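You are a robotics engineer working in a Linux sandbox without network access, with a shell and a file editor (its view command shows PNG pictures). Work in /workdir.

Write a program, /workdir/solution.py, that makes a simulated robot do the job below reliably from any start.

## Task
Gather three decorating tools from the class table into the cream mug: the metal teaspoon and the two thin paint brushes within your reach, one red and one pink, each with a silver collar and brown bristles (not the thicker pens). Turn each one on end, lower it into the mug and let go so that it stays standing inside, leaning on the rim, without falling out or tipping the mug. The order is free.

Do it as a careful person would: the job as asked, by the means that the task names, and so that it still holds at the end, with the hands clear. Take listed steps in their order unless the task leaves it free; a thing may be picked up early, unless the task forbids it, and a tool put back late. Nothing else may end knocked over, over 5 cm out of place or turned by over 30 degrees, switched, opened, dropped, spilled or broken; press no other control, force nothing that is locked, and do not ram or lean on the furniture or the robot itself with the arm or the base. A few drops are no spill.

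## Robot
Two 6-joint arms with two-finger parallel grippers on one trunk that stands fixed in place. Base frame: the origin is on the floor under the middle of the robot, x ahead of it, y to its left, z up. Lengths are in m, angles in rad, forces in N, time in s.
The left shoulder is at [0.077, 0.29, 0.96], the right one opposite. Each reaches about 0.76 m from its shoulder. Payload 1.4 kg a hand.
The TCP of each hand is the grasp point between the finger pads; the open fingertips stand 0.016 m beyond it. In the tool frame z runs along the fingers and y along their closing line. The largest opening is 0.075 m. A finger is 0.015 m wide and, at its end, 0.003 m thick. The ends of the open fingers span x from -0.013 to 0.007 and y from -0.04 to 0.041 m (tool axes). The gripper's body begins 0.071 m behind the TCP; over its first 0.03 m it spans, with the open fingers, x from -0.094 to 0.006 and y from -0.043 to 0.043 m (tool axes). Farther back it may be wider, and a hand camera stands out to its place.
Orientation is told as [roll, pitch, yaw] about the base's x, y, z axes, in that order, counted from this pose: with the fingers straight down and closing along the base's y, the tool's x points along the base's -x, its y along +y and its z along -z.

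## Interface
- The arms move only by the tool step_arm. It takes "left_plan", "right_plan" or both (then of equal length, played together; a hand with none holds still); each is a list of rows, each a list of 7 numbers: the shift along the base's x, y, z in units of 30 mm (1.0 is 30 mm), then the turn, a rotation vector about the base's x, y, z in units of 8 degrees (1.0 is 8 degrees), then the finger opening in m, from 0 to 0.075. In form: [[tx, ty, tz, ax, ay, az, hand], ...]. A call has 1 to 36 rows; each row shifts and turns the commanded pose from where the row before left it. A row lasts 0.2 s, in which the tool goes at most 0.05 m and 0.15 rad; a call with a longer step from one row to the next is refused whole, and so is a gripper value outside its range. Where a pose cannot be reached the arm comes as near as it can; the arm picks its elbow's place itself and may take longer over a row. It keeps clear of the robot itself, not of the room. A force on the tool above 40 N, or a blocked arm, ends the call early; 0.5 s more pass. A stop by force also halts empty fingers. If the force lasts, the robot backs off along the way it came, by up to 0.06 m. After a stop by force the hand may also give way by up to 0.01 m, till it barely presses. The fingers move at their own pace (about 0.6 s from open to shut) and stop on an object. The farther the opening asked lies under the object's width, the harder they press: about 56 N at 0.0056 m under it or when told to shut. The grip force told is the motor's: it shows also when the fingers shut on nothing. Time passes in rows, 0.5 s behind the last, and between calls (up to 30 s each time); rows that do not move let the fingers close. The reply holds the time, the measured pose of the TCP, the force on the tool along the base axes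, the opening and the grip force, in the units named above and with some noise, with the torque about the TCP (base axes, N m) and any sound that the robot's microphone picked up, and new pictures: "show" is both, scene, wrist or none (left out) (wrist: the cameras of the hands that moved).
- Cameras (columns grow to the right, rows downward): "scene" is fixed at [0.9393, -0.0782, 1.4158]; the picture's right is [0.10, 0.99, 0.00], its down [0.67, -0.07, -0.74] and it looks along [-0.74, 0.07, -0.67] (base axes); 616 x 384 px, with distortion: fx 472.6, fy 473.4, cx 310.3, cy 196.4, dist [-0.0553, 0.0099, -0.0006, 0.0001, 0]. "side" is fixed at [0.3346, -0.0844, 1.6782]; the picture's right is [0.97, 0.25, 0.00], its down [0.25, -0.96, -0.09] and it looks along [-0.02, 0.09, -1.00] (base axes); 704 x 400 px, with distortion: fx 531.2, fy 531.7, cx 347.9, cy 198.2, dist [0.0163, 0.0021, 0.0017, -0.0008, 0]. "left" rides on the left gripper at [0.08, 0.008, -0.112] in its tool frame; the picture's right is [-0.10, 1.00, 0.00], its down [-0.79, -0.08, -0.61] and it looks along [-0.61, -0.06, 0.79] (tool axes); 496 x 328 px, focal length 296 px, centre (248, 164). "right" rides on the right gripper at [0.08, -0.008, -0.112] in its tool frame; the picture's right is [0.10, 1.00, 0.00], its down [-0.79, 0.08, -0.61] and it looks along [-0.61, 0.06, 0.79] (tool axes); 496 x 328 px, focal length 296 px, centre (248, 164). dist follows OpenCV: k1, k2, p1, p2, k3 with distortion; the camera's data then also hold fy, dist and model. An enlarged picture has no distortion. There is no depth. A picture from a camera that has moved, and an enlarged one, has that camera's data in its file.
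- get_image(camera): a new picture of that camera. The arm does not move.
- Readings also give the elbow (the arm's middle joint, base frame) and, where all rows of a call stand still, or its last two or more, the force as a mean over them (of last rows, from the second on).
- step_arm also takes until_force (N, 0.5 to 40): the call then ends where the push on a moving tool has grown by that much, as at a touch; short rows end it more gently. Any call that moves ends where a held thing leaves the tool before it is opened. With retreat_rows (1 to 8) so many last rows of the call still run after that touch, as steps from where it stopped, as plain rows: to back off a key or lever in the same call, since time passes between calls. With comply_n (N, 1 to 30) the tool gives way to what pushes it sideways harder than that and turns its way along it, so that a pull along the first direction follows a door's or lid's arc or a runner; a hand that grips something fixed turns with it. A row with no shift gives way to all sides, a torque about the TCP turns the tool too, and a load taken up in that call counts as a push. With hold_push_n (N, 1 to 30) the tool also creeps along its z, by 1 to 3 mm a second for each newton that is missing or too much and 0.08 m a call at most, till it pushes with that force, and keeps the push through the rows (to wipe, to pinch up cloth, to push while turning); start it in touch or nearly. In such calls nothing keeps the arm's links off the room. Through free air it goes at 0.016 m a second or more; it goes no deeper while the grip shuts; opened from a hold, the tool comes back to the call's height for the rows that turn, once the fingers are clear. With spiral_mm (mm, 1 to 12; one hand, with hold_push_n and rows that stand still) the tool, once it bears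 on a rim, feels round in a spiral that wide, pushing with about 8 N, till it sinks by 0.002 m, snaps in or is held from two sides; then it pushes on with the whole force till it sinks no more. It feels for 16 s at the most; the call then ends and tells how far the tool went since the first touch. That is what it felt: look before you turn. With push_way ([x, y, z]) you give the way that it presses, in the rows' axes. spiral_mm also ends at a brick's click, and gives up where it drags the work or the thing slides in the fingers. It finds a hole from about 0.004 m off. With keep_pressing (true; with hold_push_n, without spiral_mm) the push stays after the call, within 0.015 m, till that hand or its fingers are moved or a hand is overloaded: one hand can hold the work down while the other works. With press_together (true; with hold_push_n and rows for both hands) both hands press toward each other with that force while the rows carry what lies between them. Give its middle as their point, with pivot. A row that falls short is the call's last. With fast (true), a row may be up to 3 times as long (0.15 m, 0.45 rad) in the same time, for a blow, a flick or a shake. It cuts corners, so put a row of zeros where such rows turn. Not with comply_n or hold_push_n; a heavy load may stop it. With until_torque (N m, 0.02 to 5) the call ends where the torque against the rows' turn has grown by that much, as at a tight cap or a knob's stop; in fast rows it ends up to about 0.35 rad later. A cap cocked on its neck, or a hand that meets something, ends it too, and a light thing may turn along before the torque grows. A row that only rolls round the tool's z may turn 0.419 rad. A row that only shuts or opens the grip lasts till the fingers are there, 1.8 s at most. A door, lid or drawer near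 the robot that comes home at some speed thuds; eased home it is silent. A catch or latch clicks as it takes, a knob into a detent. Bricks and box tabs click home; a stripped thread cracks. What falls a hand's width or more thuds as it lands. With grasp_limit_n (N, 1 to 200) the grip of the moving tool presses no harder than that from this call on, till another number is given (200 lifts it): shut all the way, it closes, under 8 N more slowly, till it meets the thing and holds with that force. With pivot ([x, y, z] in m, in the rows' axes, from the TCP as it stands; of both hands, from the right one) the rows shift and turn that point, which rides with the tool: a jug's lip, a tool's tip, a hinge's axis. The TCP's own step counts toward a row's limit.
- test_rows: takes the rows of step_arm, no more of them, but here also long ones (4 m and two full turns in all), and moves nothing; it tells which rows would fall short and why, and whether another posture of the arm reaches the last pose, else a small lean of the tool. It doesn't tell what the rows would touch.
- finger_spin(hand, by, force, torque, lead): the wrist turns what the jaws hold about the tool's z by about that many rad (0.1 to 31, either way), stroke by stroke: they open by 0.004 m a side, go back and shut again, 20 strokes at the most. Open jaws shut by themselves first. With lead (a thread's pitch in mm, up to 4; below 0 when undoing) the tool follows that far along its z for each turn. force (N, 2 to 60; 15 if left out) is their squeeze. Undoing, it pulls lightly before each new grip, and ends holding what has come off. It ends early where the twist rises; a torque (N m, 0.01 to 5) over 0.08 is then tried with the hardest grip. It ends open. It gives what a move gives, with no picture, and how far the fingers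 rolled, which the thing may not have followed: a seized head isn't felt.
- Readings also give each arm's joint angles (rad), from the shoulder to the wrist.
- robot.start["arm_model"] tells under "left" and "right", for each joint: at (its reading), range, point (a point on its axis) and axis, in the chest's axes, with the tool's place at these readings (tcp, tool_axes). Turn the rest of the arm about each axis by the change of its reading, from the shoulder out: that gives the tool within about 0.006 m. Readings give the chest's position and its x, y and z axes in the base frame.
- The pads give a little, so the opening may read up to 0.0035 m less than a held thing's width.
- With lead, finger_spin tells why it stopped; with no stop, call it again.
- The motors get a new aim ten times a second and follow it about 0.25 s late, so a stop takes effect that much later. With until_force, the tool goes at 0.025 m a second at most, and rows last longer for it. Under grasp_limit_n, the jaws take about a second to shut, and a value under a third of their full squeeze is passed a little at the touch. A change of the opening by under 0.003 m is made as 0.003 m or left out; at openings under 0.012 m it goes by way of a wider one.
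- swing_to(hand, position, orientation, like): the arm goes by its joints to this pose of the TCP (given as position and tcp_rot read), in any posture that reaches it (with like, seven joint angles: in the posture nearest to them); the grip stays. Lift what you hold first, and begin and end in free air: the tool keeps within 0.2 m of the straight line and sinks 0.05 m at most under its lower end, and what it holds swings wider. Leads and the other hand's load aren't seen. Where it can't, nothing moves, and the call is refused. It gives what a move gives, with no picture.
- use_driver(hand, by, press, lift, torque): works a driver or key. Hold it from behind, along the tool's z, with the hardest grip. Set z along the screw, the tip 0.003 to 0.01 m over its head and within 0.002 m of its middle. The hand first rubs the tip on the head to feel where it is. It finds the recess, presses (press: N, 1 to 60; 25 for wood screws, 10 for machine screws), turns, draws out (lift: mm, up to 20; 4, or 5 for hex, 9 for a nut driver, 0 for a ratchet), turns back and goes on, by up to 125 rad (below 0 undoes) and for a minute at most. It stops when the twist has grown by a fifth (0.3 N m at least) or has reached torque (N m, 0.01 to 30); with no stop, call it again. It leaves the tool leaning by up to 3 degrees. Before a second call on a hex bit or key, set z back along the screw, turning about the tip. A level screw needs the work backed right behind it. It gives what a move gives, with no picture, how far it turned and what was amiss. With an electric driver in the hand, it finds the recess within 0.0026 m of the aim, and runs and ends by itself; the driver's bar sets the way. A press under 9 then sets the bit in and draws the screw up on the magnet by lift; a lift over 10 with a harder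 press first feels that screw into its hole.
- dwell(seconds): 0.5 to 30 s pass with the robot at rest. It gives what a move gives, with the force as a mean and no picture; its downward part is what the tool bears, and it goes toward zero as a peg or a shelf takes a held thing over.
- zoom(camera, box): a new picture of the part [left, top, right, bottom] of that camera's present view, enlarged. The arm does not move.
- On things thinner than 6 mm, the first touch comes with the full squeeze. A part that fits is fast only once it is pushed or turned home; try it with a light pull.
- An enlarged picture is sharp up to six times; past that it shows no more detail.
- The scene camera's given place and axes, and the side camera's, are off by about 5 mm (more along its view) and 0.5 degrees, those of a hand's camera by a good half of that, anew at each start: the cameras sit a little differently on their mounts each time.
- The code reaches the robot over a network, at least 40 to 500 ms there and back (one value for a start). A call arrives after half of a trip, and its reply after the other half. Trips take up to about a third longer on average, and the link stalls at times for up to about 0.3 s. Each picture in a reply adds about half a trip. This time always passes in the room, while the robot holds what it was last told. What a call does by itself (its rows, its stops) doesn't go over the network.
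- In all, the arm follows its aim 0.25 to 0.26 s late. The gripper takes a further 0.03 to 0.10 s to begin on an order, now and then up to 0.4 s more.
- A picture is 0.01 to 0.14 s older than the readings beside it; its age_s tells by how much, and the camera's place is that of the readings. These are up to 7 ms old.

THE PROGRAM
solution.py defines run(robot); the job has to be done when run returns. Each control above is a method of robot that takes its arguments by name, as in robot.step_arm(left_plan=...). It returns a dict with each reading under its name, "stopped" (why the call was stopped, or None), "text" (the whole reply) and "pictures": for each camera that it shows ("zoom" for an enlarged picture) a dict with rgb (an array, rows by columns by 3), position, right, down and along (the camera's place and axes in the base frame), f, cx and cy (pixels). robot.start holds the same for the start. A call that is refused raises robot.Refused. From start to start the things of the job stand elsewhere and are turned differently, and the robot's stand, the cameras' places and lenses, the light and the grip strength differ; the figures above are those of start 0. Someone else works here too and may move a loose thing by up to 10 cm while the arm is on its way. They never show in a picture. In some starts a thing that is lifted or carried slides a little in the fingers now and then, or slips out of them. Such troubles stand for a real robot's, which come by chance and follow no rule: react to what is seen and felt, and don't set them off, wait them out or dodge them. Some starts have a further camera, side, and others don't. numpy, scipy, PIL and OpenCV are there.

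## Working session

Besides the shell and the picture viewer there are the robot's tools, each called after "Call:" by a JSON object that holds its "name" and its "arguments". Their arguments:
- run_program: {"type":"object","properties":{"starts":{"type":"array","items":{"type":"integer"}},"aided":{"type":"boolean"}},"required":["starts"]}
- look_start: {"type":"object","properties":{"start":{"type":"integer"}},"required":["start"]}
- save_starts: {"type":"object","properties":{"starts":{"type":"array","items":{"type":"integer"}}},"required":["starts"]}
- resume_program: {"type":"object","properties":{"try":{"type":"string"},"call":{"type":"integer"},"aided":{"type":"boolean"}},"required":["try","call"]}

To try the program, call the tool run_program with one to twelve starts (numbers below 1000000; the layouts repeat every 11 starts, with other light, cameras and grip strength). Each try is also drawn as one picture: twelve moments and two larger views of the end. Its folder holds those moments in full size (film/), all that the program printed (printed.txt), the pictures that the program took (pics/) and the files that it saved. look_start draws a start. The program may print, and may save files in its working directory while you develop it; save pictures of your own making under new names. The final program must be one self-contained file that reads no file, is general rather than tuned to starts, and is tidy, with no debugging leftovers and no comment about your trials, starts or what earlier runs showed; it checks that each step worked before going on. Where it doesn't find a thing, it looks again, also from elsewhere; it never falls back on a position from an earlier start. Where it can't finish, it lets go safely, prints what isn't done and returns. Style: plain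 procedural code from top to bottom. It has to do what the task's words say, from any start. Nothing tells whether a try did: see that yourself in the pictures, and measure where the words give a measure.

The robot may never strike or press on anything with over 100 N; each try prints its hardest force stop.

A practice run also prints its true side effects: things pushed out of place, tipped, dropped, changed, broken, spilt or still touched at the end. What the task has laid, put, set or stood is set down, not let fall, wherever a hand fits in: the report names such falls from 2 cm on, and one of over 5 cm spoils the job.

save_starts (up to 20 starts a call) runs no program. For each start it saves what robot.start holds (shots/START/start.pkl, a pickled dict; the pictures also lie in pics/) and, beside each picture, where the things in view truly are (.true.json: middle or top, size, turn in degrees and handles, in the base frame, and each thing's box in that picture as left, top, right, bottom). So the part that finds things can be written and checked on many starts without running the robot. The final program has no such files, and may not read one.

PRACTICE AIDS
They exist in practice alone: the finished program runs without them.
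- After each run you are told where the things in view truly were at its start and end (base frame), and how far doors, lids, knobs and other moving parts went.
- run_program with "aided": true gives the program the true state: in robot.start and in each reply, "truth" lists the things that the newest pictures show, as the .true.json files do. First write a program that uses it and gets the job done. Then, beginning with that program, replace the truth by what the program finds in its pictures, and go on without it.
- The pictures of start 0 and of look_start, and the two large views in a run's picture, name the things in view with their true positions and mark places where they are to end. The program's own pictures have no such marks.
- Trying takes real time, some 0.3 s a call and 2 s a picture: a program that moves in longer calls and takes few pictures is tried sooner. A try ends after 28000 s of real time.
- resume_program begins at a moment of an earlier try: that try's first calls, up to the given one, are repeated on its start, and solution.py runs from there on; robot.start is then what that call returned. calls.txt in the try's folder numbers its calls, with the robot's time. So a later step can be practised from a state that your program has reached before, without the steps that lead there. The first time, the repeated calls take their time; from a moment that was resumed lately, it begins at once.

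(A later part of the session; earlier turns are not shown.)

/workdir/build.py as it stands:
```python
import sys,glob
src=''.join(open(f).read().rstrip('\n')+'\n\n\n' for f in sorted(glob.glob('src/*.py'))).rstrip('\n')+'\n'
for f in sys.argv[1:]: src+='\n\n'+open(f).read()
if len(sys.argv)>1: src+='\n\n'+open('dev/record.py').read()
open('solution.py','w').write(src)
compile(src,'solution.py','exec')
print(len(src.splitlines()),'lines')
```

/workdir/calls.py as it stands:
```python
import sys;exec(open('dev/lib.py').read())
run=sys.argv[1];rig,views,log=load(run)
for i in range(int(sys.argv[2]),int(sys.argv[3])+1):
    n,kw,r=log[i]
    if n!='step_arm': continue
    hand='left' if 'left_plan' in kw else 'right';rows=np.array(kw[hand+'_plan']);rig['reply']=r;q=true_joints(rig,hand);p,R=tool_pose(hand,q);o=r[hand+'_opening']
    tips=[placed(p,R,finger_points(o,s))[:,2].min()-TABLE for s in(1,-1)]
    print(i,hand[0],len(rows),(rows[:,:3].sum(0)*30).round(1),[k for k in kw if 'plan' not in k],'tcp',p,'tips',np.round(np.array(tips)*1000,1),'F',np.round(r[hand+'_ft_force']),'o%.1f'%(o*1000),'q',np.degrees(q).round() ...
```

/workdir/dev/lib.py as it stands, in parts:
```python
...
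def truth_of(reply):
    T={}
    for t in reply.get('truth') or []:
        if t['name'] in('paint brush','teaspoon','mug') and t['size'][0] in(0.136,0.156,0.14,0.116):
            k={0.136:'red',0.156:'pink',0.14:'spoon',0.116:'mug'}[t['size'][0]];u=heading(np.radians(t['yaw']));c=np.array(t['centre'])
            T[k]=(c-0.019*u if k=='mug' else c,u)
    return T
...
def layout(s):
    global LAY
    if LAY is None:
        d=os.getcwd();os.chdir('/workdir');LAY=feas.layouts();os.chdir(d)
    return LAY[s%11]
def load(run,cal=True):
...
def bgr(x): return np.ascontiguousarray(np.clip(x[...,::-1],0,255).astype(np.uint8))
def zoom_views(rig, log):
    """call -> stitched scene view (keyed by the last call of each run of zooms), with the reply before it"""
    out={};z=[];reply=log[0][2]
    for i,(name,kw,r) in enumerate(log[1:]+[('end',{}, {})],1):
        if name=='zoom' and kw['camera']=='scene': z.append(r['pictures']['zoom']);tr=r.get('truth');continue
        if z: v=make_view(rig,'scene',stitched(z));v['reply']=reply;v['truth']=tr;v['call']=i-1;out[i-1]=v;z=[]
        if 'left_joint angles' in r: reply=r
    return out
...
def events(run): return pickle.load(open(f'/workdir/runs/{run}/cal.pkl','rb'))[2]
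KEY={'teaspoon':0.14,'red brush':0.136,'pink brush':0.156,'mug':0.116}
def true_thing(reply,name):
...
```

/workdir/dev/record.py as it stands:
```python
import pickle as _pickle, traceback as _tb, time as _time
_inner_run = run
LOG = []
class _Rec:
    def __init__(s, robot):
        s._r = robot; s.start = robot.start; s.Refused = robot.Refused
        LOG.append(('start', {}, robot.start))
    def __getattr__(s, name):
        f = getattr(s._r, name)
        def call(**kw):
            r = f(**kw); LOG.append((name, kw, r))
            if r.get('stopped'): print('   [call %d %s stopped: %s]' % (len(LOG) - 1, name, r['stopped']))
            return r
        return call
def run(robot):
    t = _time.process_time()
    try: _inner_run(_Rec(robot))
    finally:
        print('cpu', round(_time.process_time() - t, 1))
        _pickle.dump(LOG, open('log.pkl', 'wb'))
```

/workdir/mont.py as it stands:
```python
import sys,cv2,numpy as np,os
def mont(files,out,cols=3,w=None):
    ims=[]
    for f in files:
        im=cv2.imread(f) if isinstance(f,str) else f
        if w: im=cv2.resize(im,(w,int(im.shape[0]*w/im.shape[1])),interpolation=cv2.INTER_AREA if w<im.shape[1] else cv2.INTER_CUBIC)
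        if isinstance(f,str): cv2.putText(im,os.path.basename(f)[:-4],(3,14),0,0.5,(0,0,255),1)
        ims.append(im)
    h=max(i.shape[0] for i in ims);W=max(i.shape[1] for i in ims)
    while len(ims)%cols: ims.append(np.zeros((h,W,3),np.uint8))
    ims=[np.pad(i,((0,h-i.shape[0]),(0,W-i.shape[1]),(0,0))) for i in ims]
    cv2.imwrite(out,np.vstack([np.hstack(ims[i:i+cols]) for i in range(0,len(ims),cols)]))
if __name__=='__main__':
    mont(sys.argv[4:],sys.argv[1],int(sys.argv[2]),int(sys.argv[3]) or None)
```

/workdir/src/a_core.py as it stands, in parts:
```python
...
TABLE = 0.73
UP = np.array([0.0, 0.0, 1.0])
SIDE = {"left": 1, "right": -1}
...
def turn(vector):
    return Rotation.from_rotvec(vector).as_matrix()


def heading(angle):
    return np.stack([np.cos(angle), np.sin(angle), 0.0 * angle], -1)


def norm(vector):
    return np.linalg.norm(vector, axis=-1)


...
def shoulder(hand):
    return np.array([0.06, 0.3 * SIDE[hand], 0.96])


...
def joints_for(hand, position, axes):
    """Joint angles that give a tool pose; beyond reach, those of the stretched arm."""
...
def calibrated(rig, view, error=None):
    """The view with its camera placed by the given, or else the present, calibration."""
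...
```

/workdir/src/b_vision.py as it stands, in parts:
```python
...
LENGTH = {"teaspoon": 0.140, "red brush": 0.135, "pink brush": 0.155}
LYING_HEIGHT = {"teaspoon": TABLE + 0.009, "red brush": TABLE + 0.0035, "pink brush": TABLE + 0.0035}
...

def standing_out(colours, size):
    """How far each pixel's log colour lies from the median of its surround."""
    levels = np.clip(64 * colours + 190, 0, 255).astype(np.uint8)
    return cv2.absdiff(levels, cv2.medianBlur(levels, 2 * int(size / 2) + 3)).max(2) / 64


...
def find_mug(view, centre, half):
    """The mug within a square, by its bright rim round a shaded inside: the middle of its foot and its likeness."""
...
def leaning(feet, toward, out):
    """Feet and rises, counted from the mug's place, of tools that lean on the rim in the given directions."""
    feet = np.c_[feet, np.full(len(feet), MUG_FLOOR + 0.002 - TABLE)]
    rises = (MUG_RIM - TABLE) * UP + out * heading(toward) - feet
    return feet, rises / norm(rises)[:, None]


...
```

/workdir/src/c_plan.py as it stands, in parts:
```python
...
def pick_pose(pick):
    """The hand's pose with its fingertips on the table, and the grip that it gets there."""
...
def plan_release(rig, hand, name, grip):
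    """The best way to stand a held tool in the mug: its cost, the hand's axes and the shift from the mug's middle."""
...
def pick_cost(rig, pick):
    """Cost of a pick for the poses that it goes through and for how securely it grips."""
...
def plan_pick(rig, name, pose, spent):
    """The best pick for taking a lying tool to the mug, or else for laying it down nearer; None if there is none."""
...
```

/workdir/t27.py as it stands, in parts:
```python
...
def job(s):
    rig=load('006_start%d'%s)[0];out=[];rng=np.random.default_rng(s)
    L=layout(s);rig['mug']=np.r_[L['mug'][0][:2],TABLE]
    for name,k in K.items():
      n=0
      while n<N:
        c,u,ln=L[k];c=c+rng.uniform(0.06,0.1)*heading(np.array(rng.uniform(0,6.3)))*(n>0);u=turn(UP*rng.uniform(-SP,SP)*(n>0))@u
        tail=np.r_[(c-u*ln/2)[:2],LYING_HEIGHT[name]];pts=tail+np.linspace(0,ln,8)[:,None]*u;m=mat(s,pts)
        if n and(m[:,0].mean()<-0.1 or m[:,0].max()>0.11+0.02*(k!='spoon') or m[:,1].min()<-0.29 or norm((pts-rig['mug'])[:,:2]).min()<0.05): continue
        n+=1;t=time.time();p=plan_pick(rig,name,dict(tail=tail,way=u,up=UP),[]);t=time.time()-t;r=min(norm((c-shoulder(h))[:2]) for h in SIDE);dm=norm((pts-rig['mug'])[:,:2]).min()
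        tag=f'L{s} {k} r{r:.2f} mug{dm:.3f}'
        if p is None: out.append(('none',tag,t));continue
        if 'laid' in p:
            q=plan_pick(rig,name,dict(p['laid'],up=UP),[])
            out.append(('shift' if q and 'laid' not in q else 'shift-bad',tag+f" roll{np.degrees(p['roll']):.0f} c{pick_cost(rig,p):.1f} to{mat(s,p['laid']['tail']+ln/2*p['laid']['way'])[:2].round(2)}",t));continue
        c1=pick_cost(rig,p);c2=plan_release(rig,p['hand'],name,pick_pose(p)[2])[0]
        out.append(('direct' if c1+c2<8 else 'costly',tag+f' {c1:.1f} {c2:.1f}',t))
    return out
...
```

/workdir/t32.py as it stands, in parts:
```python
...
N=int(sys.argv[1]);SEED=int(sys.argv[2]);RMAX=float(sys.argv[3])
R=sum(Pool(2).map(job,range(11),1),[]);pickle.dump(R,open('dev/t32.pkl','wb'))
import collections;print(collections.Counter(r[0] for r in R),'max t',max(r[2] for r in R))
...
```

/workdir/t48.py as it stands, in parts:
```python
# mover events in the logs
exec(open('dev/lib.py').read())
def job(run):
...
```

```bash
cd /workdir && cat > t49.py <<'E'
# real layouts with one tool shifted like the mover does
exec(open('dev/lib.py').read())
from multiprocessing import Pool
cv2.setNumThreads(1)
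K={'teaspoon':'spoon','red brush':'red','pink brush':'pink'}
def job(s):
    rig=load('006_start%d'%s)[0];out=[];rng=np.random.default_rng(s+100*SEED);L=layout(s);rig['mug']=np.r_[L['mug'][0][:2],TABLE];rig['standing']={}
    for name in LENGTH:
        c0,u0,_=L[K[name]];ln=LENGTH[name]
        for i in range(N+1):
            while True:
                c=c0+(i>0)*rng.uniform(0.05,0.1)*heading(np.array(rng.uniform(0,6.3)));u=turn((i>0)*rng.uniform(-.3,.3)*UP)@u0;tail=np.r_[(c-u*ln/2)[:2],LYING_HEIGHT[name]]
                dm=norm((tail+np.linspace(0,ln,8)[:,None]*u-rig['mug'])[:,:2]).min()
                if dm>0.055 or i==0: break
            p=plan_pick(rig,name,dict(tail=tail,way=u,up=UP),[]);r=min(norm((c-shoulder(h))[:2]) for h in SIDE)
            tag=f'L{s} {name[:4]} r{r:.2f} dm{dm:.3f}';case=(s,name,tail,u,rig['mug'],dict(rig['standing']))
            if p is None: out.append(('none',tag,i,case));continue
            kind='direct'
            if 'laid' in p:
                tag+=f" roll{np.degrees(p['roll']):.0f} c{pick_cost(rig,p):.1f}";p=plan_pick(rig,name,dict(p['laid'],up=UP),[]);kind='shift'
                if not p or 'laid' in p: out.append(('shift-bad',tag,i,case));continue
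            pos,ax,g=pick_pose(p);c1=pick_cost(rig,p);c2,axes,_=plan_release(rig,p['hand'],name,g)
            out.append((kind if c1+c2<8 else 'costly',tag+f' {p["hand"][0]} {p["hold"]} t{np.degrees(p["tilt"]):.0f} e{np.degrees(joints_for(p["hand"],pos,ax)[2]):.0f} {c1:.1f} {c2:.1f}',i,case))
            if i==0: rs=axes@g['rise'];toward=np.arctan2(rs[1:2],rs[:1]);f,rr=leaning(-0.03*heading(toward)[:,:2],toward,0.031);st={'foot':f[0],'rise':rr[0],'by_head':p['by_head']}
        rig['standing'][name]=st
    return out
N=int(sys.argv[1]);SEED=int(sys.argv[2])
R=sum(Pool(2).map(job,range(11),1),[]);pickle.dump(R,open('dev/t32.pkl','wb'))
import collections;print(collections.Counter(r[0] for r in R if r[2]))
print(' | '.join(r[1][:7]+r[1][r[1].index('dm')+7:] for r in R if r[2]==0))
for r in R:
    if r[0] not in('direct','shift'): print(r[0],r[1])
E
time python3 t49.py 12 1
```

```text
Counter({'direct': 351, 'costly': 22, 'shift': 19, 'none': 4})
L0 teas r handle t31 e109 1.1 0.4 | L0 red  r tail t24 e86 1.5 3.0 | L0 pink l collar t17 e131 0.0 3.0 | L1 teas l bowl t31 e60 1.6 0.2 | L1 red  l tail t31 e102 1.6 3.0 | L1 pink l collar t-10 e102 2.1 3.0 | L2 teas r handle t-10 e84 2.1 0.8 | L2 red  l collar t31 e101 0.7 3.0 | L2 pink l collar t24 e48 1.7 3.0 | L3 teas r bowl t31 e100 1.6 0.2 | L3 red  l collar t31 e107 0.6 3.1 | L3 pink l tail t17 e108 1.0 3.7 | L4 teas r bowl t24 e65 3.1 0.6 | L4 red  l collar t-10 e95 2.1 3.0 | L4 pink l collar t-10 e106 2.1 3.0 | L5 teas r bowl t31 e72 1.6 0.2 | L5 red  l tail t31 e110 1.6 2.9 | L5 pink l collar t10 e118 0.2 4.6 | L6 teas r bowl t24 e129 4.1 0.7 | L6 red  r tail t24 e74 1.2 3.3 | L6 pink l tail t24 e120 1.1 3.4 | L7 teas r handle t31 e63 1.0 0.5 | L7 red  r tail t31 e55 1.6 3.1 | L7 pink l collar t31 e113 0.6 5.0 | L8 teas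 r handle t31 e75 0.6 0.4 | L8 red  l tail t-10 e77 3.1 3.1 | L8 pink l collar t17 e129 1.1 3.1 | L9 teas roll14 c0.4 r bowl t31 e108 1.6 0.2 | L9 red  r collar t31 e60 1.3 3.1 | L9 pink l tail t24 e118 1.1 3.5 | L10 tea r handle t31 e89 0.6 0.4 | L10 red r tail t24 e112 1.8 3.1 | L10 pin r collar t10 e44 0.8 4.5
costly L0 pink r0.22 dm0.271 l collar t-24 e121 7.9 2.9
costly L0 pink r0.19 dm0.283 l collar t-10 e131 5.4 3.0
costly L0 pink r0.22 dm0.279 l collar t-24 e122 8.7 2.9
costly L1 pink r0.18 dm0.258 l collar t-24 e109 5.4 2.8
costly L2 red  r0.47 dm0.065 l tail t-10 e42 6.0 3.1
costly L2 red  r0.53 dm0.078 l collar t24 e100 4.3 4.1
none L2 pink r0.67 dm0.220
none L2 pink r0.68 dm0.299
none L2 pink r0.68 dm0.266
costly L3 red  r0.49 dm0.061 l collar t38 e116 5.6 2.8
costly L3 red  r0.51 dm0.072 l collar t31 e106 5.7 3.1
costly L4 pink r0.17 dm0.301 l collar t-24 e114 8.6 2.9
costly L4 pink r0.17 dm0.341 l collar t-24 e113 5.5 2.9
costly L4 pink r0.16 dm0.319 l collar t-24 e116 9.3 2.9
costly L4 pink r0.17 dm0.319 l collar t-24 e114 9.9 2.9
costly L5 teas r0.56 dm0.084 r bowl t31 e92 9.4 0.2
costly L5 teas r0.62 dm0.082 r bowl t24 e55 8.4 0.8
costly L6 red  r0.55 dm0.085 l collar t31 e45 3.2 4.9
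costly L7 red  r0.55 dm0.092 l tail t24 e63 4.4 5.5
costly L8 pink r0.22 dm0.268 l collar t38 e138 11.0 2.9
costly L8 pink r0.16 dm0.380 l collar t-17 e121 5.2 2.9
costly L8 pink r0.18 dm0.315 l collar t-17 e134 13.9 2.9
costly L8 pink r0.19 dm0.287 l collar t45 e137 13.9 2.9
costly L8 pink r0.16 dm0.330 l collar t-17 e134 11.9 2.9
costly L9 red  r0.63 dm0.078 r collar t31 e38 8.5 3.0
none L9 red  r0.62 dm0.058
real	2m36.345s
user	4m42.228s
sys	0m1.802s
```

```bash
cd /workdir; python3 build.py dev/trace.py
```

```text
1474 lines
```

Call:
{"name": "run_program", "arguments": {"starts": [52,107,53,54,55,56,57,58,59,60], "aided": true}}

```text
start 52: the program ran to its end; ended at 371 s after 183 calls; force stops 0; side effects: none; picture: runs/021_start52/film.png
truly, at the start (base frame, m): paint brush middle [0.262, 0.193, 0.733], turned 60.0 degrees; desk mug top [0.417, -0.061, 0.739], turned 134.0 degrees; paint brush middle [0.37, 0.17, 0.733], turned -177.0 degrees; teaspoon middle [0.575, -0.1, 0.739], turned 65.0 degrees; mug middle [0.405, -0.048, 0.779], turned 134.0 degrees; dusting pouch middle [0.335, 0.353, 0.78], turned 125.0 degrees; fluted pastry cutter middle [0.391, 0.312, 0.748], turned 45.0 degrees; cornflour pot middle [0.335, 0.353, 0.749], turned 45.0 degrees; large round pastry cutter middle [0.469, 0.266, 0.745], turned 45.0 degrees; buttercream tub lid middle [0.467, 0.424, 0.772], turned 145.0 degrees; white paper sheet middle [0.142, 0.323, 0.73], its own corners [[0.17, 0.166, 0.73], [0.3, 0.304, 0.73], [0.115, 0.48, 0.73], [-0.015, 0.342, 0.73]], 100% lying open; work mat middle [0.537, -0.066, 0.731], turned 45.0 degrees; buttercream tub middle [0.467, 0.424, 0.751], turned 145.0 degrees; glass ramekin middle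 [0.557, 0.303, 0.749], turned 45.0 degrees; cupcake box lid middle [0.266, 0.518, 0.793], turned to -0.0 degrees (shut 0.0, open 125.0); dusting pouch middle [0.617, 0.152, 0.774], turned 85.0 degrees
truly, at the end (base frame, m): paint brush middle [0.428, -0.073, 0.804], turned -32.0 degrees; desk mug top [0.417, -0.061, 0.739], turned 134.0 degrees; paint brush middle [0.424, -0.048, 0.795], turned -173.0 degrees; teaspoon middle [0.442, -0.071, 0.806], turned 140.0 degrees; cupcake box lid middle [0.266, 0.518, 0.793], turned to -0.0 degrees (shut 0.0, open 125.0); plain cupcake middle [0.259, 0.574, 0.763], turned -145.0 degrees; plain cupcake middle [0.202, 0.519, 0.763], turned 138.0 degrees; cupcake box middle [0.258, 0.518, 0.765], turned 44.0 degrees; large mint fondant bag middle [0.011, 0.677, 0.74], turned 135.0 degrees; wooden rolling pin middle [0.001, 0.473, 0.743], turned 49.0 degrees; dusting pouch middle [0.335, 0.353, 0.78], turned 125.0 degrees; gel pen middle [0.463, 0.605, 0.735], turned 37.0 degrees; bottle photo prop middle [0.306, 0.82, 0.732], turned 41.0 degrees; cornflour pot middle [0.335, 0.353, 0.749], turned 45.0 degrees
truly, parts that move: cupcake box lid turns from 0 (shut) to 125 (open) degrees: -0 at the start, -0 to -0 on the way, -0 at the end
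teas r handle t31 r0 h0.44 n0.34 o6.7 m4 held0.31 d15 o6.7 m0 held0.30 d11 o6.5 m0 m0 L20 T2:0.14
red  l tail t-10 r0 h0.91 n0.50 o3.1 m0 held0.85 d9 o3.1 m0 held0.83 d1 o3.1 m0 m0 L18 T2:0.20 R2:0.50
The pink brush: it no longer lay where it had been seen.
pink l collar t-10 r4 h0.77 n0.12 h0.04
The teaspoon and both brushes stand in the mug.
pink l collar t-10 r0 h0.77 n0.55 o4.1 m0 held0.62 d12 o4.1 m0 held0.59 d2 o4.1 m0 m0 L12 T2:0.17 R2:0.49 P2:0.43
cpu 66.0

start 107: the program ran to its end; ended at 280 s after 183 calls; force stops 0; side effects: none; picture: runs/021_start107/film.png
truly, at the start (base frame, m): paint brush middle [0.262, 0.193, 0.733], turned 60.0 degrees; desk mug top [0.417, -0.061, 0.739], turned 134.0 degrees; paint brush middle [0.37, 0.17, 0.733], turned -177.0 degrees; teaspoon middle [0.575, -0.1, 0.739], turned 65.0 degrees; fluted pastry cutter middle [0.391, 0.312, 0.748], turned 45.0 degrees; dusting pouch middle [0.335, 0.353, 0.78], turned 125.0 degrees; large round pastry cutter middle [0.469, 0.266, 0.745], turned 45.0 degrees; mug middle [0.405, -0.048, 0.779], turned 134.0 degrees; cornflour pot middle [0.335, 0.353, 0.749], turned 45.0 degrees; glass ramekin middle [0.557, 0.303, 0.749], turned 45.0 degrees; dusting pouch middle [0.617, 0.152, 0.774], turned 85.0 degrees; buttercream tub lid middle [0.467, 0.424, 0.772], turned 145.0 degrees; cornflour pot middle [0.617, 0.152, 0.749], turned 45.0 degrees; buttercream tub middle [0.467, 0.424, 0.751], turned 145.0 degrees; white paper sheet middle [0.142, 0.323, 0.73], its own corners [[0.17, 0.166, 0.73], [0.3, 0.304, 0.73], [0.115, 0.48, 0.73], [-0.015, 0.342, 0.73]], 100% lying open; crumpled cling film middle [0.557, 0.403, 0.74], turned 65.0 degrees
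truly, at the end (base frame, m): paint brush middle [0.407, -0.073, 0.804], turned -167.0 degrees; desk mug top [0.419, -0.061, 0.739], turned 134.0 degrees; paint brush middle [0.429, -0.059, 0.795], turned 150.0 degrees; teaspoon middle [0.437, -0.069, 0.802], turned 142.0 degrees; cupcake box lid middle [0.266, 0.518, 0.793], turned to -0.0 degrees (shut 0.0, open 125.0); plain cupcake middle [0.259, 0.574, 0.763], turned -145.0 degrees; plain cupcake middle [0.202, 0.519, 0.763], turned 138.0 degrees; cupcake box middle [0.258, 0.518, 0.765], turned 44.0 degrees; plain cupcake middle [0.314, 0.517, 0.763], turned 9.0 degrees; large mint fondant bag middle [0.011, 0.677, 0.74], turned 135.0 degrees; dusting pouch middle [0.335, 0.353, 0.78], turned 125.0 degrees; gel pen middle [0.463, 0.605, 0.735], turned 37.0 degrees
truly, parts that move: cupcake box lid turns from 0 (shut) to 125 (open) degrees: -0 at the start, -0 to -0 on the way, -0 at the end
The teaspoon: it no longer lay where it had been seen.
teas r handle t31 r0 h0.44 n0.08 h0.00
teas r handle t31 r0 h0.38 n0.36 o7.1 m1 held0.13 d5 o6.9 m1 held0.10 d20 o6.9 m1 m2 L11 T2:0.17
red  l tail t-10 r0 h0.91 n0.50 o2.7 m1 held0.84 d11 o2.7 m1 held0.88 d5 o2.7 m1 m0 L20 T2:0.21 R2:0.47
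The teaspoon and both brushes stand in the mug.
pink l collar t17 r-16 h0.85 n0.80 o3.8 m2 held0.86 d8 o3.8 m0 held0.81 d2 o3.8 m0 m1 L15 T2:0.20 R2:0.54 P2:0.46
cpu 70.0

start 53: the program ran to its end; ended at 265 s after 164 calls; force stops 0; side effects: none; picture: runs/021_start53/film.png
truly, at the start (base frame, m): paint brush middle [0.492, 0.172, 0.733], turned -28.0 degrees; desk mug top [0.521, -0.108, 0.739], turned 3.0 degrees; paint brush middle [0.585, 0.023, 0.733], turned -161.0 degrees; teaspoon middle [0.627, -0.235, 0.739], turned 88.0 degrees; mug middle [0.539, -0.107, 0.779], turned 3.0 degrees; work mat middle [0.583, -0.176, 0.731], turned 0.0 degrees; white paper sheet middle [0.579, 0.378, 0.73], its own corners [[0.487, 0.248, 0.73], [0.677, 0.253, 0.73], [0.671, 0.508, 0.73], [0.481, 0.503, 0.73]], 100% lying open; wooden rolling pin middle [0.585, 0.584, 0.743], turned 4.0 degrees; mobile phone middle [0.556, 0.662, 0.734], turned 4.0 degrees
truly, at the end (base frame, m): paint brush middle [0.519, -0.104, 0.808], turned -58.0 degrees; desk mug top [0.522, -0.109, 0.739], turned 3.0 degrees; paint brush middle [0.5, -0.108, 0.802], turned 140.0 degrees; teaspoon middle [0.521, -0.097, 0.799], turned 150.0 degrees
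truly, parts that move: plain cupcake box lid turns from 0 (shut) to 125 (open) degrees: 143.2 at the start, 143.2 to 143.2 on the way, 143.2 at the end; cupcake box lid turns from 0 (shut) to 125 (open) degrees: -0 at the start, -0 to -0 on the way, -0 at the end
The teaspoon: it had to be laid down nearer first.
teas r neck t10 r14 h0.57 n0.58 o4.8
teas r bowl t31 r0 h0.44 n0.26 o26.6 m1 held0.27 d3 o26.6 m1 held0.26 d4 o26.6 m0 m3 L7 T2:0.14
red  r collar t31 r-8 h0.87 n0.87 o3.7 m2 held0.93 d3 o3.7 m1 held0.91 d2 o3.7 m1 m2 L11 T2:0.34 R2:0.63
The teaspoon and both brushes stand in the mug.
pink l tail t24 r0 h0.46 n0.34 o2.9 m1 held0.78 d4 o2.9 m1 held0.75 d3 o2.9 m2 m3 L9 T1:0.34 R1:0.46 P1:0.32
cpu 51.9

start 54: the program ran to its end; ended at 601 s after 322 calls; force stops 0; side effects: none; picture: runs/021_start54/film.png
truly, at the start (base frame, m): paint brush middle [0.412, 0.157, 0.733], turned 178.0 degrees; paint brush middle [0.424, -0.008, 0.733], turned 32.0 degrees; teaspoon middle [0.485, -0.291, 0.739], turned 84.0 degrees; mug middle [0.368, -0.172, 0.779], turned 118.0 degrees; work mat middle [0.433, -0.226, 0.731], turned 0.0 degrees; white paper sheet middle [0.429, 0.328, 0.73], its own corners [[0.337, 0.198, 0.73], [0.527, 0.203, 0.73], [0.521, 0.458, 0.73], [0.331, 0.453, 0.73]], 100% lying open; wooden rolling pin middle [0.435, 0.534, 0.743], turned 4.0 degrees; wooden rolling pin middle [0.56, -0.229, 0.743], turned 80.0 degrees; mobile phone middle [0.406, 0.612, 0.734], turned 4.0 degrees; dusting pouch middle [0.644, -0.128, 0.774], turned 40.0 degrees; yellow fondant bag middle [0.647, -0.269, 0.74], turned 2.0 degrees; cornflour pot middle [0.644, -0.128, 0.749], turned 0.0 degrees; plain cupcake middle [0.61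, 0.424, 0.763], turned 93.0 degrees; plain cupcake middle [0.608, 0.345, 0.763], turned -113.0 degrees; cupcake box lid middle [0.654, 0.379, 0.793], turned to -0.0 degrees (shut 0.0, open 125.0); dusting pouch middle [0.587, 0.213, 0.78], turned 80.0 degrees
truly, at the end (base frame, m): paint brush middle [0.39, -0.19, 0.803], turned -39.0 degrees; paint brush middle [0.382, -0.19, 0.794], turned 140.0 degrees; teaspoon middle [0.387, -0.207, 0.803], turned 121.0 degrees; mobile phone middle [0.406, 0.612, 0.734], turned 4.0 degrees; wooden rolling pin middle [0.435, 0.534, 0.743], turned 4.0 degrees; mobile phone middle [0.399, 0.752, 0.734], turned -1.0 degrees
truly, parts that move: cupcake box lid turns from 0 (shut) to 125 (open) degrees: -0 at the start, -0 to -0 on the way, -0 at the end; plain cupcake box lid turns from 0 (shut) to 125 (open) degrees: 143.2 at the start, 143.2 to 143.2 on the way, 143.2 at the end
The teaspoon: the fingers did not close squarely on it.
teas r handle t31 r0 h0.62 n0.24 o0.0
teas r handle t31 r0 h0.61 n0.52 o7.0 m3 held0.48 d6 o7.0 m0 held0.20 d9 o7.0 m1 m1 L12 T2:0.20
red  r tail t24 r6 h0.70 n0.69 o2.7 m1 held0.85 d4 o2.7 m0 held0.86 d1 o2.7 m0 m1 L16 T2:0.18 R2:0.42
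The red brush: it was not found on the table.
The red brush: it was not found on the table.
The red brush: it was not found on the table.
Not done: the red brush is not seen standing in the mug; it was not found on the table.
pink r collar t10 r8 h0.87 n0.86 o4.6 m2 held0.70 d9 o4.6 m0 held0.72 d7 o4.6 m0 m2 L16 T1:0.18 R1:0.06 P1:0.17 . . . . . . . . . . . . T1:0.18 R1:0.06 P1:0.21 . . . . . . . . . . . . T1:0.18 R1:0.06 P1:0.22 . . . . . . . . . . . . T1:0.18 R1:0.06 P1:0.22
cpu 122.9

start 55: the program ran to its end; ended at 261 s after 183 calls; force stops 0; side effects: none; picture: runs/021_start55/film.png
truly, at the start (base frame, m): paint brush middle [0.29, 0.136, 0.733], turned 59.0 degrees; desk mug top [0.428, -0.025, 0.739], turned 20.0 degrees; paint brush middle [0.397, 0.128, 0.733], turned 48.0 degrees; teaspoon middle [0.532, -0.138, 0.739], turned 7.0 degrees; mug middle [0.445, -0.019, 0.779], turned 20.0 degrees; dusting pouch middle [0.335, 0.353, 0.78], turned 125.0 degrees; work mat middle [0.537, -0.066, 0.731], turned 45.0 degrees; fluted pastry cutter middle [0.391, 0.312, 0.748], turned 45.0 degrees; cornflour pot middle [0.335, 0.353, 0.749], turned 45.0 degrees; large round pastry cutter middle [0.469, 0.267, 0.745], turned 45.0 degrees; white paper sheet middle [0.142, 0.323, 0.73], its own corners [[0.17, 0.166, 0.73], [0.3, 0.304, 0.73], [0.115, 0.48, 0.73], [-0.016, 0.342, 0.73]], 100% lying open; plain cupcake middle [0.257, 0.462, 0.763], turned -68.0 degrees; buttercream tub lid middle [0.467, 0.425, 0.772], turned 145.0 degrees; wooden rolling pin middle [0.629, 0.022, 0.743], turned 125.0 degrees; glass ramekin middle [0.557, 0.304, 0.749], turned 45.0 degrees; cupcake box lid middle [0.266, 0.518, 0.793], turned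 to -0.0 degrees (shut 0.0, open 125.0)
truly, at the end (base frame, m): paint brush middle [0.44, -0.034, 0.803], turned -16.0 degrees; desk mug top [0.428, -0.024, 0.739], turned 21.0 degrees; paint brush middle [0.423, -0.018, 0.794], turned -39.0 degrees; teaspoon middle [0.427, -0.002, 0.803], turned -87.0 degrees; cupcake box lid middle [0.266, 0.518, 0.793], turned to -0.0 degrees (shut 0.0, open 125.0); plain cupcake middle [0.259, 0.574, 0.763], turned -145.0 degrees; plain cupcake middle [0.202, 0.519, 0.763], turned 138.0 degrees; cupcake box middle [0.258, 0.518, 0.765], turned 44.0 degrees; plain cupcake middle [0.314, 0.517, 0.763], turned 9.0 degrees; plain cupcake middle [0.257, 0.462, 0.763], turned -68.0 degrees; large mint fondant bag middle [0.011, 0.677, 0.74], turned 135.0 degrees; dusting pouch middle [0.335, 0.353, 0.78], turned 125.0 degrees; wooden rolling pin middle [0.001, 0.473, 0.743], turned 49.0 degrees; gel pen middle [0.462, 0.606, 0.735], turned 37.0 degrees; bottle photo prop middle [0.306, 0.82, 0.732], turned 41.0 degrees; cornflour pot middle [0.335, 0.353, 0.749], turned 45.0 degrees
truly, parts that move: cupcake box lid turns from 0 (shut) to 125 (open) degrees: -0 at the start, -0 to -0 on the way, -0 at the end
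teas r handle t31 r1 h0.42 n0.39 o6.4 m1 held0.27 d7 o6.4 m0 held0.22 d1 o6.4 m0 m2 L11 T2:0.23
red  r tail t24 r3 h0.79 n0.66 o3.2 m1 held0.81 d8 o3.2 m0 held0.80 d3 o3.2 m0 m1 L15 T2:0.22 R2:0.64
The pink brush: it no longer lay where it had been seen.
pink l collar t24 r-4 h0.89 n0.16 h0.00
The teaspoon and both brushes stand in the mug.
pink l collar t-10 r0 h0.73 n0.52 o3.8 m1 held0.89 d9 o3.8 m1 held0.91 d1 o3.8 m1 m1 L25 T2:0.15 R2:0.42 P2:0.59
cpu 54.7

start 56: the program ran to its end; ended at 479 s after 250 calls; force stops 0; side effects: none; picture: runs/021_start56/film.png
truly, at the start (base frame, m): paint brush middle [0.306, 0.213, 0.733], turned 7.0 degrees; desk mug top [0.346, -0.035, 0.738], turned 122.0 degrees; paint brush middle [0.409, 0.127, 0.733], turned -107.0 degrees; teaspoon middle [0.517, -0.127, 0.739], turned 119.0 degrees; mug middle [0.335, -0.018, 0.778], turned 122.0 degrees; work mat middle [0.537, -0.066, 0.731], turned 45.0 degrees; dusting pouch middle [0.335, 0.353, 0.78], turned 125.0 degrees; fluted pastry cutter middle [0.391, 0.312, 0.748], turned 45.0 degrees; large round pastry cutter middle [0.469, 0.266, 0.745], turned 45.0 degrees; cornflour pot middle [0.335, 0.353, 0.749], turned 45.0 degrees; white paper sheet middle [0.142, 0.323, 0.73], its own corners [[0.17, 0.166, 0.73], [0.3, 0.304, 0.73], [0.115, 0.48, 0.73], [-0.015, 0.342, 0.73]], 100% lying open; wooden rolling pin middle [0.629, 0.022, 0.743], turned 125.0 degrees; dusting pouch middle [0.617, 0.152, 0.774], turned 85.0 degrees; glass ramekin middle [0.557, 0.303, 0.749], turned 45.0 degrees; buttercream tub lid middle [0.467, 0.424, 0.772], turned 145.0 degrees; plain cupcake middle [0.257, 0.462, 0.763], turned -68.0 degrees
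truly, at the end (base frame, m): paint brush middle [0.345, -0.047, 0.803], turned -72.0 degrees; desk mug top [0.346, -0.034, 0.738], turned 122.0 degrees; paint brush middle [0.359, -0.043, 0.8], turned 157.0 degrees; teaspoon middle [0.339, -0.008, 0.803], turned 106.0 degrees; cupcake box lid middle [0.266, 0.518, 0.793], turned to -0.0 degrees (shut 0.0, open 125.0); plain cupcake middle [0.259, 0.574, 0.763], turned -145.0 degrees; plain cupcake middle [0.202, 0.519, 0.763], turned 138.0 degrees; cupcake box middle [0.258, 0.518, 0.765], turned 44.0 degrees; plain cupcake middle [0.314, 0.517, 0.763], turned 9.0 degrees; plain cupcake middle [0.257, 0.462, 0.763], turned -68.0 degrees; large mint fondant bag middle [0.011, 0.677, 0.74], turned 135.0 degrees; wooden rolling pin middle [0.001, 0.473, 0.743], turned 49.0 degrees; dusting pouch middle [0.335, 0.353, 0.78], turned 125.0 degrees
truly, parts that move: cupcake box lid turns from 0 (shut) to 125 (open) degrees: -0 at the start, -0 to -0 on the way, -0 at the end
teas r bowl t24 r0 h0.77 n0.71 o26.6 m0 held0.36 d2 o26.6 m0 held0.27 d2 o26.6 m0 m3 L12 T2:0.32
red  l tail t-10 r0 h0.91 n0.50 o2.9 m0 held0.74 d10 o2.9 m0 held0.80 d5 o2.9 m0 m0 L21 T2:0.23 R2:0.56
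The red brush: it was not found on the table.
The red brush: it was not found on the table.
The red brush: it was not found on the table.
Not done: the red brush is not seen standing in the mug; it was not found on the table.
pink l collar t-10 r0 h0.82 n0.55 o4.0 m0 held0.79 d10 o4.0 m0 held0.77 d3 o4.0 m0 m0 L25 T1:0.16 R1:0.06 P1:0.22 . . . . . . . . . . . . . T1:0.15 R1:0.06 P1:0.22 . . . . . . . . . . . . . T1:0.15 R1:0.06 P1:0.22 . . . . . . . . . . . . . T1:0.16 R1:0.06 P1:0.22
cpu 101.5

start 57: the program ran to its end; ended at 225 s after 168 calls; force stops 0; side effects: none; picture: runs/021_start57/film.png
truly, at the start (base frame, m): paint brush middle [0.64, 0.139, 0.733], turned 89.0 degrees; desk mug top [0.448, 0.021, 0.739], turned -45.0 degrees; paint brush middle [0.535, 0.17, 0.733], turned -156.0 degrees; teaspoon middle [0.346, -0.149, 0.739], turned -173.0 degrees; work mat middle [0.429, -0.113, 0.731], turned -45.0 degrees; mug middle [0.461, 0.009, 0.779], turned -45.0 degrees; wooden rolling pin middle [0.517, -0.205, 0.743], turned 35.0 degrees; yellow fondant bag middle [0.55, -0.294, 0.74], turned -43.0 degrees; dusting pouch middle [0.647, -0.192, 0.774], turned -5.0 degrees; cornflour pot middle [0.647, -0.192, 0.749], turned -45.0 degrees
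truly, at the end (base frame, m): paint brush middle [0.45, 0.007, 0.803], turned -88.0 degrees; desk mug top [0.448, 0.021, 0.739], turned -45.0 degrees; paint brush middle [0.444, 0.012, 0.795], turned -89.0 degrees; teaspoon middle [0.467, 0.006, 0.804], turned 154.0 degrees; plain cupcake box lid middle [0.375, -0.577, 0.862], turned to 143.2 degrees (shut 0.0, open 125.0); plain cupcake middle [0.346, -0.689, 0.763], turned -45.0 degrees; plain cupcake middle [0.348, -0.768, 0.763], turned 109.0 degrees; plain cupcake box middle [0.387, -0.728, 0.765], turned 2.0 degrees; plain cupcake middle [0.425, -0.687, 0.763], turned 32.0 degrees
truly, parts that move: plain cupcake box lid turns from 0 (shut) to 125 (open) degrees: 143.2 at the start, 143.2 to 143.2 on the way, 143.2 at the end; cupcake box lid turns from 0 (shut) to 125 (open) degrees: -0 at the start, -0 to -0 on the way, -0 at the end
teas r handle t-10 r0 h0.65 n0.24 o7.0 m6 held0.17 d7 o7.0 m5 held0.21 d13 o7.0 m0 m1 L18 T2:0.16
red  l collar t31 r0 h0.81 n0.79 o3.8 m1 held0.98 d6 o3.8 m0 held0.93 d2 o3.8 m1 m4 L13 T2:0.17 R2:0.69
The teaspoon and both brushes stand in the mug.
pink l collar t24 r16 h0.87 n0.89 o3.5 m1 held0.76 d5 o3.8 m0 held0.73 d3 o3.8 m1 m3 L12 T2:0.16 R2:0.37 P2:0.39
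cpu 47.5

start 58: the program ran to its end; ended at 228 s after 166 calls; force stops 0; side effects: none; picture: runs/021_start58/film.png
truly, at the start (base frame, m): paint brush middle [0.515, 0.319, 0.733], turned 16.0 degrees; desk mug top [0.504, 0.002, 0.739], turned -91.0 degrees; paint brush middle [0.522, 0.15, 0.733], turned -166.0 degrees; teaspoon middle [0.581, -0.177, 0.739], turned -172.0 degrees; mug middle [0.504, -0.016, 0.779], turned -91.0 degrees; white paper sheet middle [0.579, 0.478, 0.73], its own corners [[0.487, 0.348, 0.73], [0.677, 0.353, 0.73], [0.671, 0.608, 0.73], [0.481, 0.603, 0.73]], 100% lying open; wooden rolling pin middle [0.585, 0.684, 0.743], turned 4.0 degrees; mobile phone middle [0.556, 0.762, 0.734], turned 4.0 degrees; work mat middle [0.583, -0.076, 0.731], turned 0.0 degrees
truly, at the end (base frame, m): paint brush middle [0.52, 0.022, 0.811], turned -152.0 degrees; desk mug top [0.505, 0.002, 0.739], turned -90.0 degrees; paint brush middle [0.511, 0.008, 0.795], turned 35.0 degrees; teaspoon middle [0.514, -0.019, 0.805], turned -85.0 degrees
truly, parts that move: cupcake box lid turns from 0 (shut) to 125 (open) degrees: -0 at the start, -0 to -0 on the way, -0 at the end; plain cupcake box lid turns from 0 (shut) to 125 (open) degrees: 143.2 at the start, 143.2 to 143.2 on the way, 143.2 at the end
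teas r bowl t31 r0 h0.38 n0.44 o27.3 m1 held0.33 d10 o27.3 m0 held0.35 d5 o27.3 m0 m1 L3 T2:0.13
red  l collar t31 r0 h0.84 n0.84 o3.9 m1 held0.91 d5 o3.9 m0 held0.91 d1 o3.9 m2 m0 L9 T2:0.15 R2:0.58
The teaspoon and both brushes stand in the mug.
pink l tail t17 r0 h0.76 n0.76 o2.7 m1 held0.88 d4 o2.7 m1 held0.77 d1 o2.7 m1 m1 L11 T2:0.14 R2:0.45 P2:0.36
cpu 48.4

start 59: the program ran to its end; ended at 271 s after 165 calls; force stops 0; side effects: none; picture: runs/021_start59/film.png
truly, at the start (base frame, m): paint brush middle [0.298, 0.215, 0.733], turned 13.0 degrees; desk mug top [0.427, -0.043, 0.739], turned 70.0 degrees; paint brush middle [0.372, 0.072, 0.733], turned 51.0 degrees; teaspoon middle [0.523, -0.142, 0.739], turned -66.0 degrees; large round pastry cutter middle [0.469, 0.266, 0.745], turned 45.0 degrees; fluted pastry cutter middle [0.391, 0.312, 0.748], turned 45.0 degrees; dusting pouch middle [0.335, 0.353, 0.78], turned 125.0 degrees; cornflour pot middle [0.335, 0.353, 0.749], turned 45.0 degrees; glass ramekin middle [0.557, 0.303, 0.749], turned 45.0 degrees; mug middle [0.433, -0.026, 0.779], turned 70.0 degrees; buttercream tub lid middle [0.467, 0.424, 0.772], turned 145.0 degrees; dusting pouch middle [0.617, 0.152, 0.774], turned 85.0 degrees; buttercream tub middle [0.467, 0.424, 0.751], turned 145.0 degrees; cornflour pot middle [0.617, 0.152, 0.749], turned 45.0 degrees; crumpled cling film middle [0.557, 0.403, 0.74], turned 65.0 degrees; plain cupcake middle [0.257, 0.462, 0.763], turned -68.0 degrees
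truly, at the end (base frame, m): paint brush middle [0.442, -0.048, 0.803], turned 0.0 degrees; desk mug top [0.428, -0.043, 0.739], turned 69.0 degrees; paint brush middle [0.434, -0.036, 0.795], turned 15.0 degrees; teaspoon middle [0.453, -0.042, 0.805], turned -175.0 degrees; cupcake box lid middle [0.266, 0.518, 0.793], turned to -0.0 degrees (shut 0.0, open 125.0); plain cupcake middle [0.259, 0.574, 0.763], turned -145.0 degrees; plain cupcake middle [0.202, 0.519, 0.763], turned 138.0 degrees; cupcake box middle [0.258, 0.518, 0.765], turned 44.0 degrees; plain cupcake middle [0.314, 0.517, 0.763], turned 9.0 degrees; plain cupcake middle [0.257, 0.462, 0.763], turned -68.0 degrees; large mint fondant bag middle [0.011, 0.677, 0.74], turned 135.0 degrees; wooden rolling pin middle [0.001, 0.473, 0.743], turned 49.0 degrees; dusting pouch middle [0.335, 0.353, 0.78], turned 125.0 degrees; gel pen middle [0.463, 0.605, 0.735], turned 37.0 degrees; bottle photo prop middle [0.306, 0.82, 0.732], turned 41.0 degrees; dusting pouch middle [-0.018, 0.842, 0.776], turned 165.0 degrees
truly, parts that move: cupcake box lid turns from 0 (shut) to 125 (open) degrees: -0 at the start, -0 to -0 on the way, -0 at the end
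The teaspoon: it no longer lay where it had been seen.
teas r bowl t24 r-6 h0.45 n0.00 h0.00
teas l handle t38 r-3 h0.51 n0.40 o6.8 m3 held0.63 d6 o6.8 m1 held0.54 d2 o6.8 m1 m0 L5 T2:0.24
red  l collar t24 r-4 h0.86 n0.85 o3.8 m0 held0.89 d10 o3.6 m0 held0.85 d2 o3.6 m0 m0 L15 T2:0.14 R2:0.38
The teaspoon and both brushes stand in the mug.
pink l collar t-10 r0 h0.82 n0.54 o4.0 m1 held0.56 d10 o4.0 m1 held0.53 d6 o4.0 m0 m0 L8 T2:0.12 R2:0.30 P2:0.37
cpu 61.6

start 60: the program ran to its end; ended at 264 s after 153 calls; force stops 0; side effects: none; picture: runs/021_start60/film.png
truly, at the start (base frame, m): paint brush middle [0.339, 0.177, 0.733], turned 56.0 degrees; desk mug top [0.531, -0.014, 0.739], turned -118.0 degrees; paint brush middle [0.475, 0.175, 0.733], turned -70.0 degrees; teaspoon middle [0.646, -0.147, 0.739], turned -175.0 degrees; dusting pouch middle [0.406, 0.353, 0.78], turned 125.0 degrees; fluted pastry cutter middle [0.462, 0.312, 0.748], turned 45.0 degrees; cornflour pot middle [0.406, 0.353, 0.749], turned 45.0 degrees; large round pastry cutter middle [0.54, 0.266, 0.745], turned 45.0 degrees; mug middle [0.523, -0.029, 0.779], turned -118.0 degrees; white paper sheet middle [0.213, 0.323, 0.73], its own corners [[0.24, 0.166, 0.73], [0.371, 0.304, 0.73], [0.186, 0.48, 0.73], [0.055, 0.342, 0.73]], 100% lying open; plain cupcake middle [0.328, 0.462, 0.763], turned -68.0 degrees; buttercream tub lid middle [0.538, 0.424, 0.772], turned 145.0 degrees; glass ramekin middle [0.628, 0.303, 0.749], turned 45.0 degrees; work mat middle [0.608, -0.066, 0.731], turned 45.0 degrees; dusting pouch middle [0.687, 0.152, 0.774], turned 85.0 degrees; buttercream tub middle [0.538, 0.424, 0.751], turned 145.0 degrees
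truly, at the end (base frame, m): paint brush middle [0.547, -0.02, 0.803], turned 122.0 degrees; desk mug top [0.532, -0.014, 0.739], turned -118.0 degrees; paint brush middle [0.534, -0.004, 0.795], turned -142.0 degrees; teaspoon middle [0.544, -0.035, 0.805], turned -67.0 degrees; cupcake box lid middle [0.337, 0.518, 0.793], turned to -0.0 degrees (shut 0.0, open 125.0); plain cupcake middle [0.273, 0.519, 0.763], turned 138.0 degrees; cupcake box middle [0.329, 0.518, 0.765], turned 44.0 degrees; large mint fondant bag middle [0.082, 0.677, 0.74], turned 135.0 degrees; plain cupcake middle [0.328, 0.462, 0.763], turned -68.0 degrees; wooden rolling pin middle [0.072, 0.473, 0.743], turned 49.0 degrees; mobile phone middle [-0.005, 0.508, 0.734], turned 49.0 degrees
truly, parts that move: cupcake box lid turns from 0 (shut) to 125 (open) degrees: -0 at the start, -0 to -0 on the way, -0 at the end
teas r bowl t31 r0 h0.61 n0.45 o27.3 m3 held0.41 d8 o27.3 m0 held0.38 d1 o27.3 m0 m1 L2 T2:0.37
red  l tail t24 r0 h0.72 n0.76 o2.9 m1 held0.97 d5 o2.9 m0 held0.87 d3 o2.9 m0 m1 L15 T2:0.26 R2:0.45
The teaspoon and both brushes stand in the mug.
pink r tail t17 r6 h0.71 n0.73 o2.9 m0 held0.80 d7 o2.9 m0 held0.74 d6 o2.9 m0 m0 L11 T2:0.32 R2:0.40 P2:0.37
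cpu 59.1
```

```bash
cd /workdir; python3 t39.py 021; python3 - <<'E'
exec(open('dev/lib.py').read())
out=[]
for run in('021_start53','021_start54','021_start56'):
    rig,views,log=load(run);V={v['call']:v for v in views if not v['zoom']};Z=zoom_views(rig,log)
    E=[e for e in events(run) if e['tag']=='above' and len(e['standing'])==3]
    print(run,len(E))
    for e in E[:2]:
        rig['error']=e['error'];v=calibrated(rig,V[e['call']]);m,s=find_mug(v,e['mug'],0.03);print('  ',e['call'],e['hand'],s,m,e['mug'],v['at'],find_mug(v,e['mug'],0.08))
        im=bgr(v['rgb'])[:,83:413].copy();out.append(im)
mont(out,'v/m.png',4)
E
cp v/m.png v/m2.png; C=4 python3 t16.py teas hover,near 021_start54; python3 calls.py 021_start54 36 50
```

```text
start107 teas r30 l24 (fit top 1 foot 4) | red  r31 l35 (fit top 3 foot 1) | pink r31 l34 (fit top 3 foot23)
start52 teas r32 l15 (fit top 8 foot 6) | red  r34 l35 (fit top 1 foot15) | pink r31 l34 (fit top 2 foot23)
start53 teas r27 l34 (fit top16 foot46) | red  r30 l23 (fit top 1 foot10) | pink r16 l29 (fit top15 foot10)
start54 teas r32 l21 (fit top35 foot26) | red  r32 l37 (fit top10 foot15) | pink r31 l36 (fit top32 foot40)
start55 teas r32 l22 (fit top28 foot12) | red  r32 l37 (fit top 2 foot12) | pink r33 l36 (fit top 1 foot 9)
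start56 teas r43 l34 (fit top55 foot43) | red  r30 l27 (fit top 9 foot20) | pink r30 l36 (fit top28 foot19)
start57 teas r33 l19 (fit top27 foot22) | red  r32 l35 (fit top 3 foot 4) | pink r32 l36 (fit top 2 foot 5)
start58 teas r37 l32 (fit top 3 foot28) | red  r30 l35 (fit top 1 foot 3) | pink r31 l24 (fit top 4 foot 2)
start59 teas r33 l18 (fit top 6 foot10) | red  r32 l35 (fit top 9 foot10) | pink r32 l36 (fit top 2 foot42)
start60 teas r39 l32 (fit top 2 foot 2) | red  r30 l35 (fit top 3 foot 1) | pink r33 l36 (fit top 3 foot11)
021_start53 1
   157 left 0.0 None [ 0.524 -0.105  0.73 ] [ 0.466 -0.093  1.058] (None, 0.0)
021_start54 4
   180 right 0.80105716 [ 0.373 -0.183  0.73 ] [ 0.375 -0.182  0.73 ] [ 0.376 -0.187  1.06 ] (array([ 0.373, -0.183,  0.73 ]), np.float32(0.80105716))
   224 right 0.0 None [ 0.644 -0.018  0.73 ] [ 0.444 -0.104  1.008] (array([0.561, 0.022, 0.73 ]), np.float32(0.43015566))
021_start56 4
   132 left 0.691674 [ 0.331 -0.04   0.73 ] [ 0.336 -0.039  0.73 ] [ 0.347 -0.035  1.073] (array([ 0.331, -0.04 ,  0.73 ]), np.float32(0.691674))
   169 left 0.0 None [0.553 0.229 0.73 ] [0.555 0.221 1.073] (None, 0.0)
36 r 1 [0. 0. 0.] ['show'] tcp [ 0.472 -0.386  0.848] tips [100.8 101.4] F [ 1. -1.  1.] o75.0 q [-19.  41.  80.  66.  58. 103.] 
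37 r 5 [ 10.2  62.5 -73.7] [] tcp [ 0.486 -0.322  0.774] tips [27.3 27.2] F [-1. -0.  2.] o23.9 q [-10.  47.  87.  49.  58.  95.] 
38 r 1 [-3.3 -2.2 -0. ] [] tcp [ 0.481 -0.322  0.771] tips [25.  24.5] F [-5.  2.  2.] o23.9 q [-10.  47.  87.  49.  58.  96.] 
39 r 1 [0. 0. 0.] ['show'] tcp [ 0.482 -0.322  0.772] tips [25.7 25.3] F [-2.  1.  0.] o23.9 q [-10.  47.  87.  49.  58.  96.] 
40 r 3 [  7.3  -2.4 -12.4] [] tcp [ 0.488 -0.323  0.76 ] tips [14.  13.4] F [-4.  1.  2.] o23.9 q [-10.  50.  85.  49.  58.  95.] 
41 r 5 [0. 0. 0.] ['hold_push_n', 'push_way'] tcp [ 0.489 -0.324  0.76 ] tips [13.3 12.7] F [-5.  2.  4.] o23.9 q [-10.  50.  85.  49.  58.  95.] 
42 r 3 [0. 0. 4.] [] tcp [ 0.488 -0.323  0.76 ] tips [13.4 12.7] F [-2.  1.  3.] o23.9 q [-10.  50.  85.  49.  58.  95.] 
43 r 2 [0. 0. 0.] [] tcp [ 0.49  -0.323  0.76 ] tips [13.3 13. ] F [-2.  1.  2.] o12.9 q [-10.  50.  84.  49.  58.  95.] 
44 r 5 [0. 0. 0.] ['hold_push_n', 'push_way'] tcp [ 0.49  -0.323  0.759] tips [12.9 12.6] F [-4.  0.  5.] o12.9 q [-10.  51.  84.  49.  58.  95.] 
45 r 3 [0. 0. 4.] [] tcp [ 0.491 -0.323  0.76 ] tips [13.1 12.9] F [ 3. -1.  4.] o12.9 q [-10.  50.  85.  49.  58.  95.] 
46 r 2 [0. 0. 0.] [] tcp [ 0.493 -0.324  0.76 ] tips [12.9 12.9] F [0. 0. 4.] o0.0 q [-10.  51.  84.  48.  57.  95.] 
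47 r 2 [0. 0. 0.] [] tcp [ 0.498 -0.324  0.76 ] tips [13.  13.5] F [-2. -0.  3.] o23.9 q [-10.  50.  85.  47.  57.  95.] 
48 r 3 [ 0.2 -0.  70.3] [] tcp [ 0.483 -0.321  0.814] tips [68.1 67.1] F [ 2.  0. -2.] o23.9 q [-10.  44.  83.  58.  57.  95.] 
49 r 23 [-300.5 -279.2  298.7] [] tcp [ 0.194 -0.601  1.114] tips [368.6 367. ] F [ 2. -0. -0.] o75.0 q [-66.  -3.  80.  69.  90.  -2.] 
```

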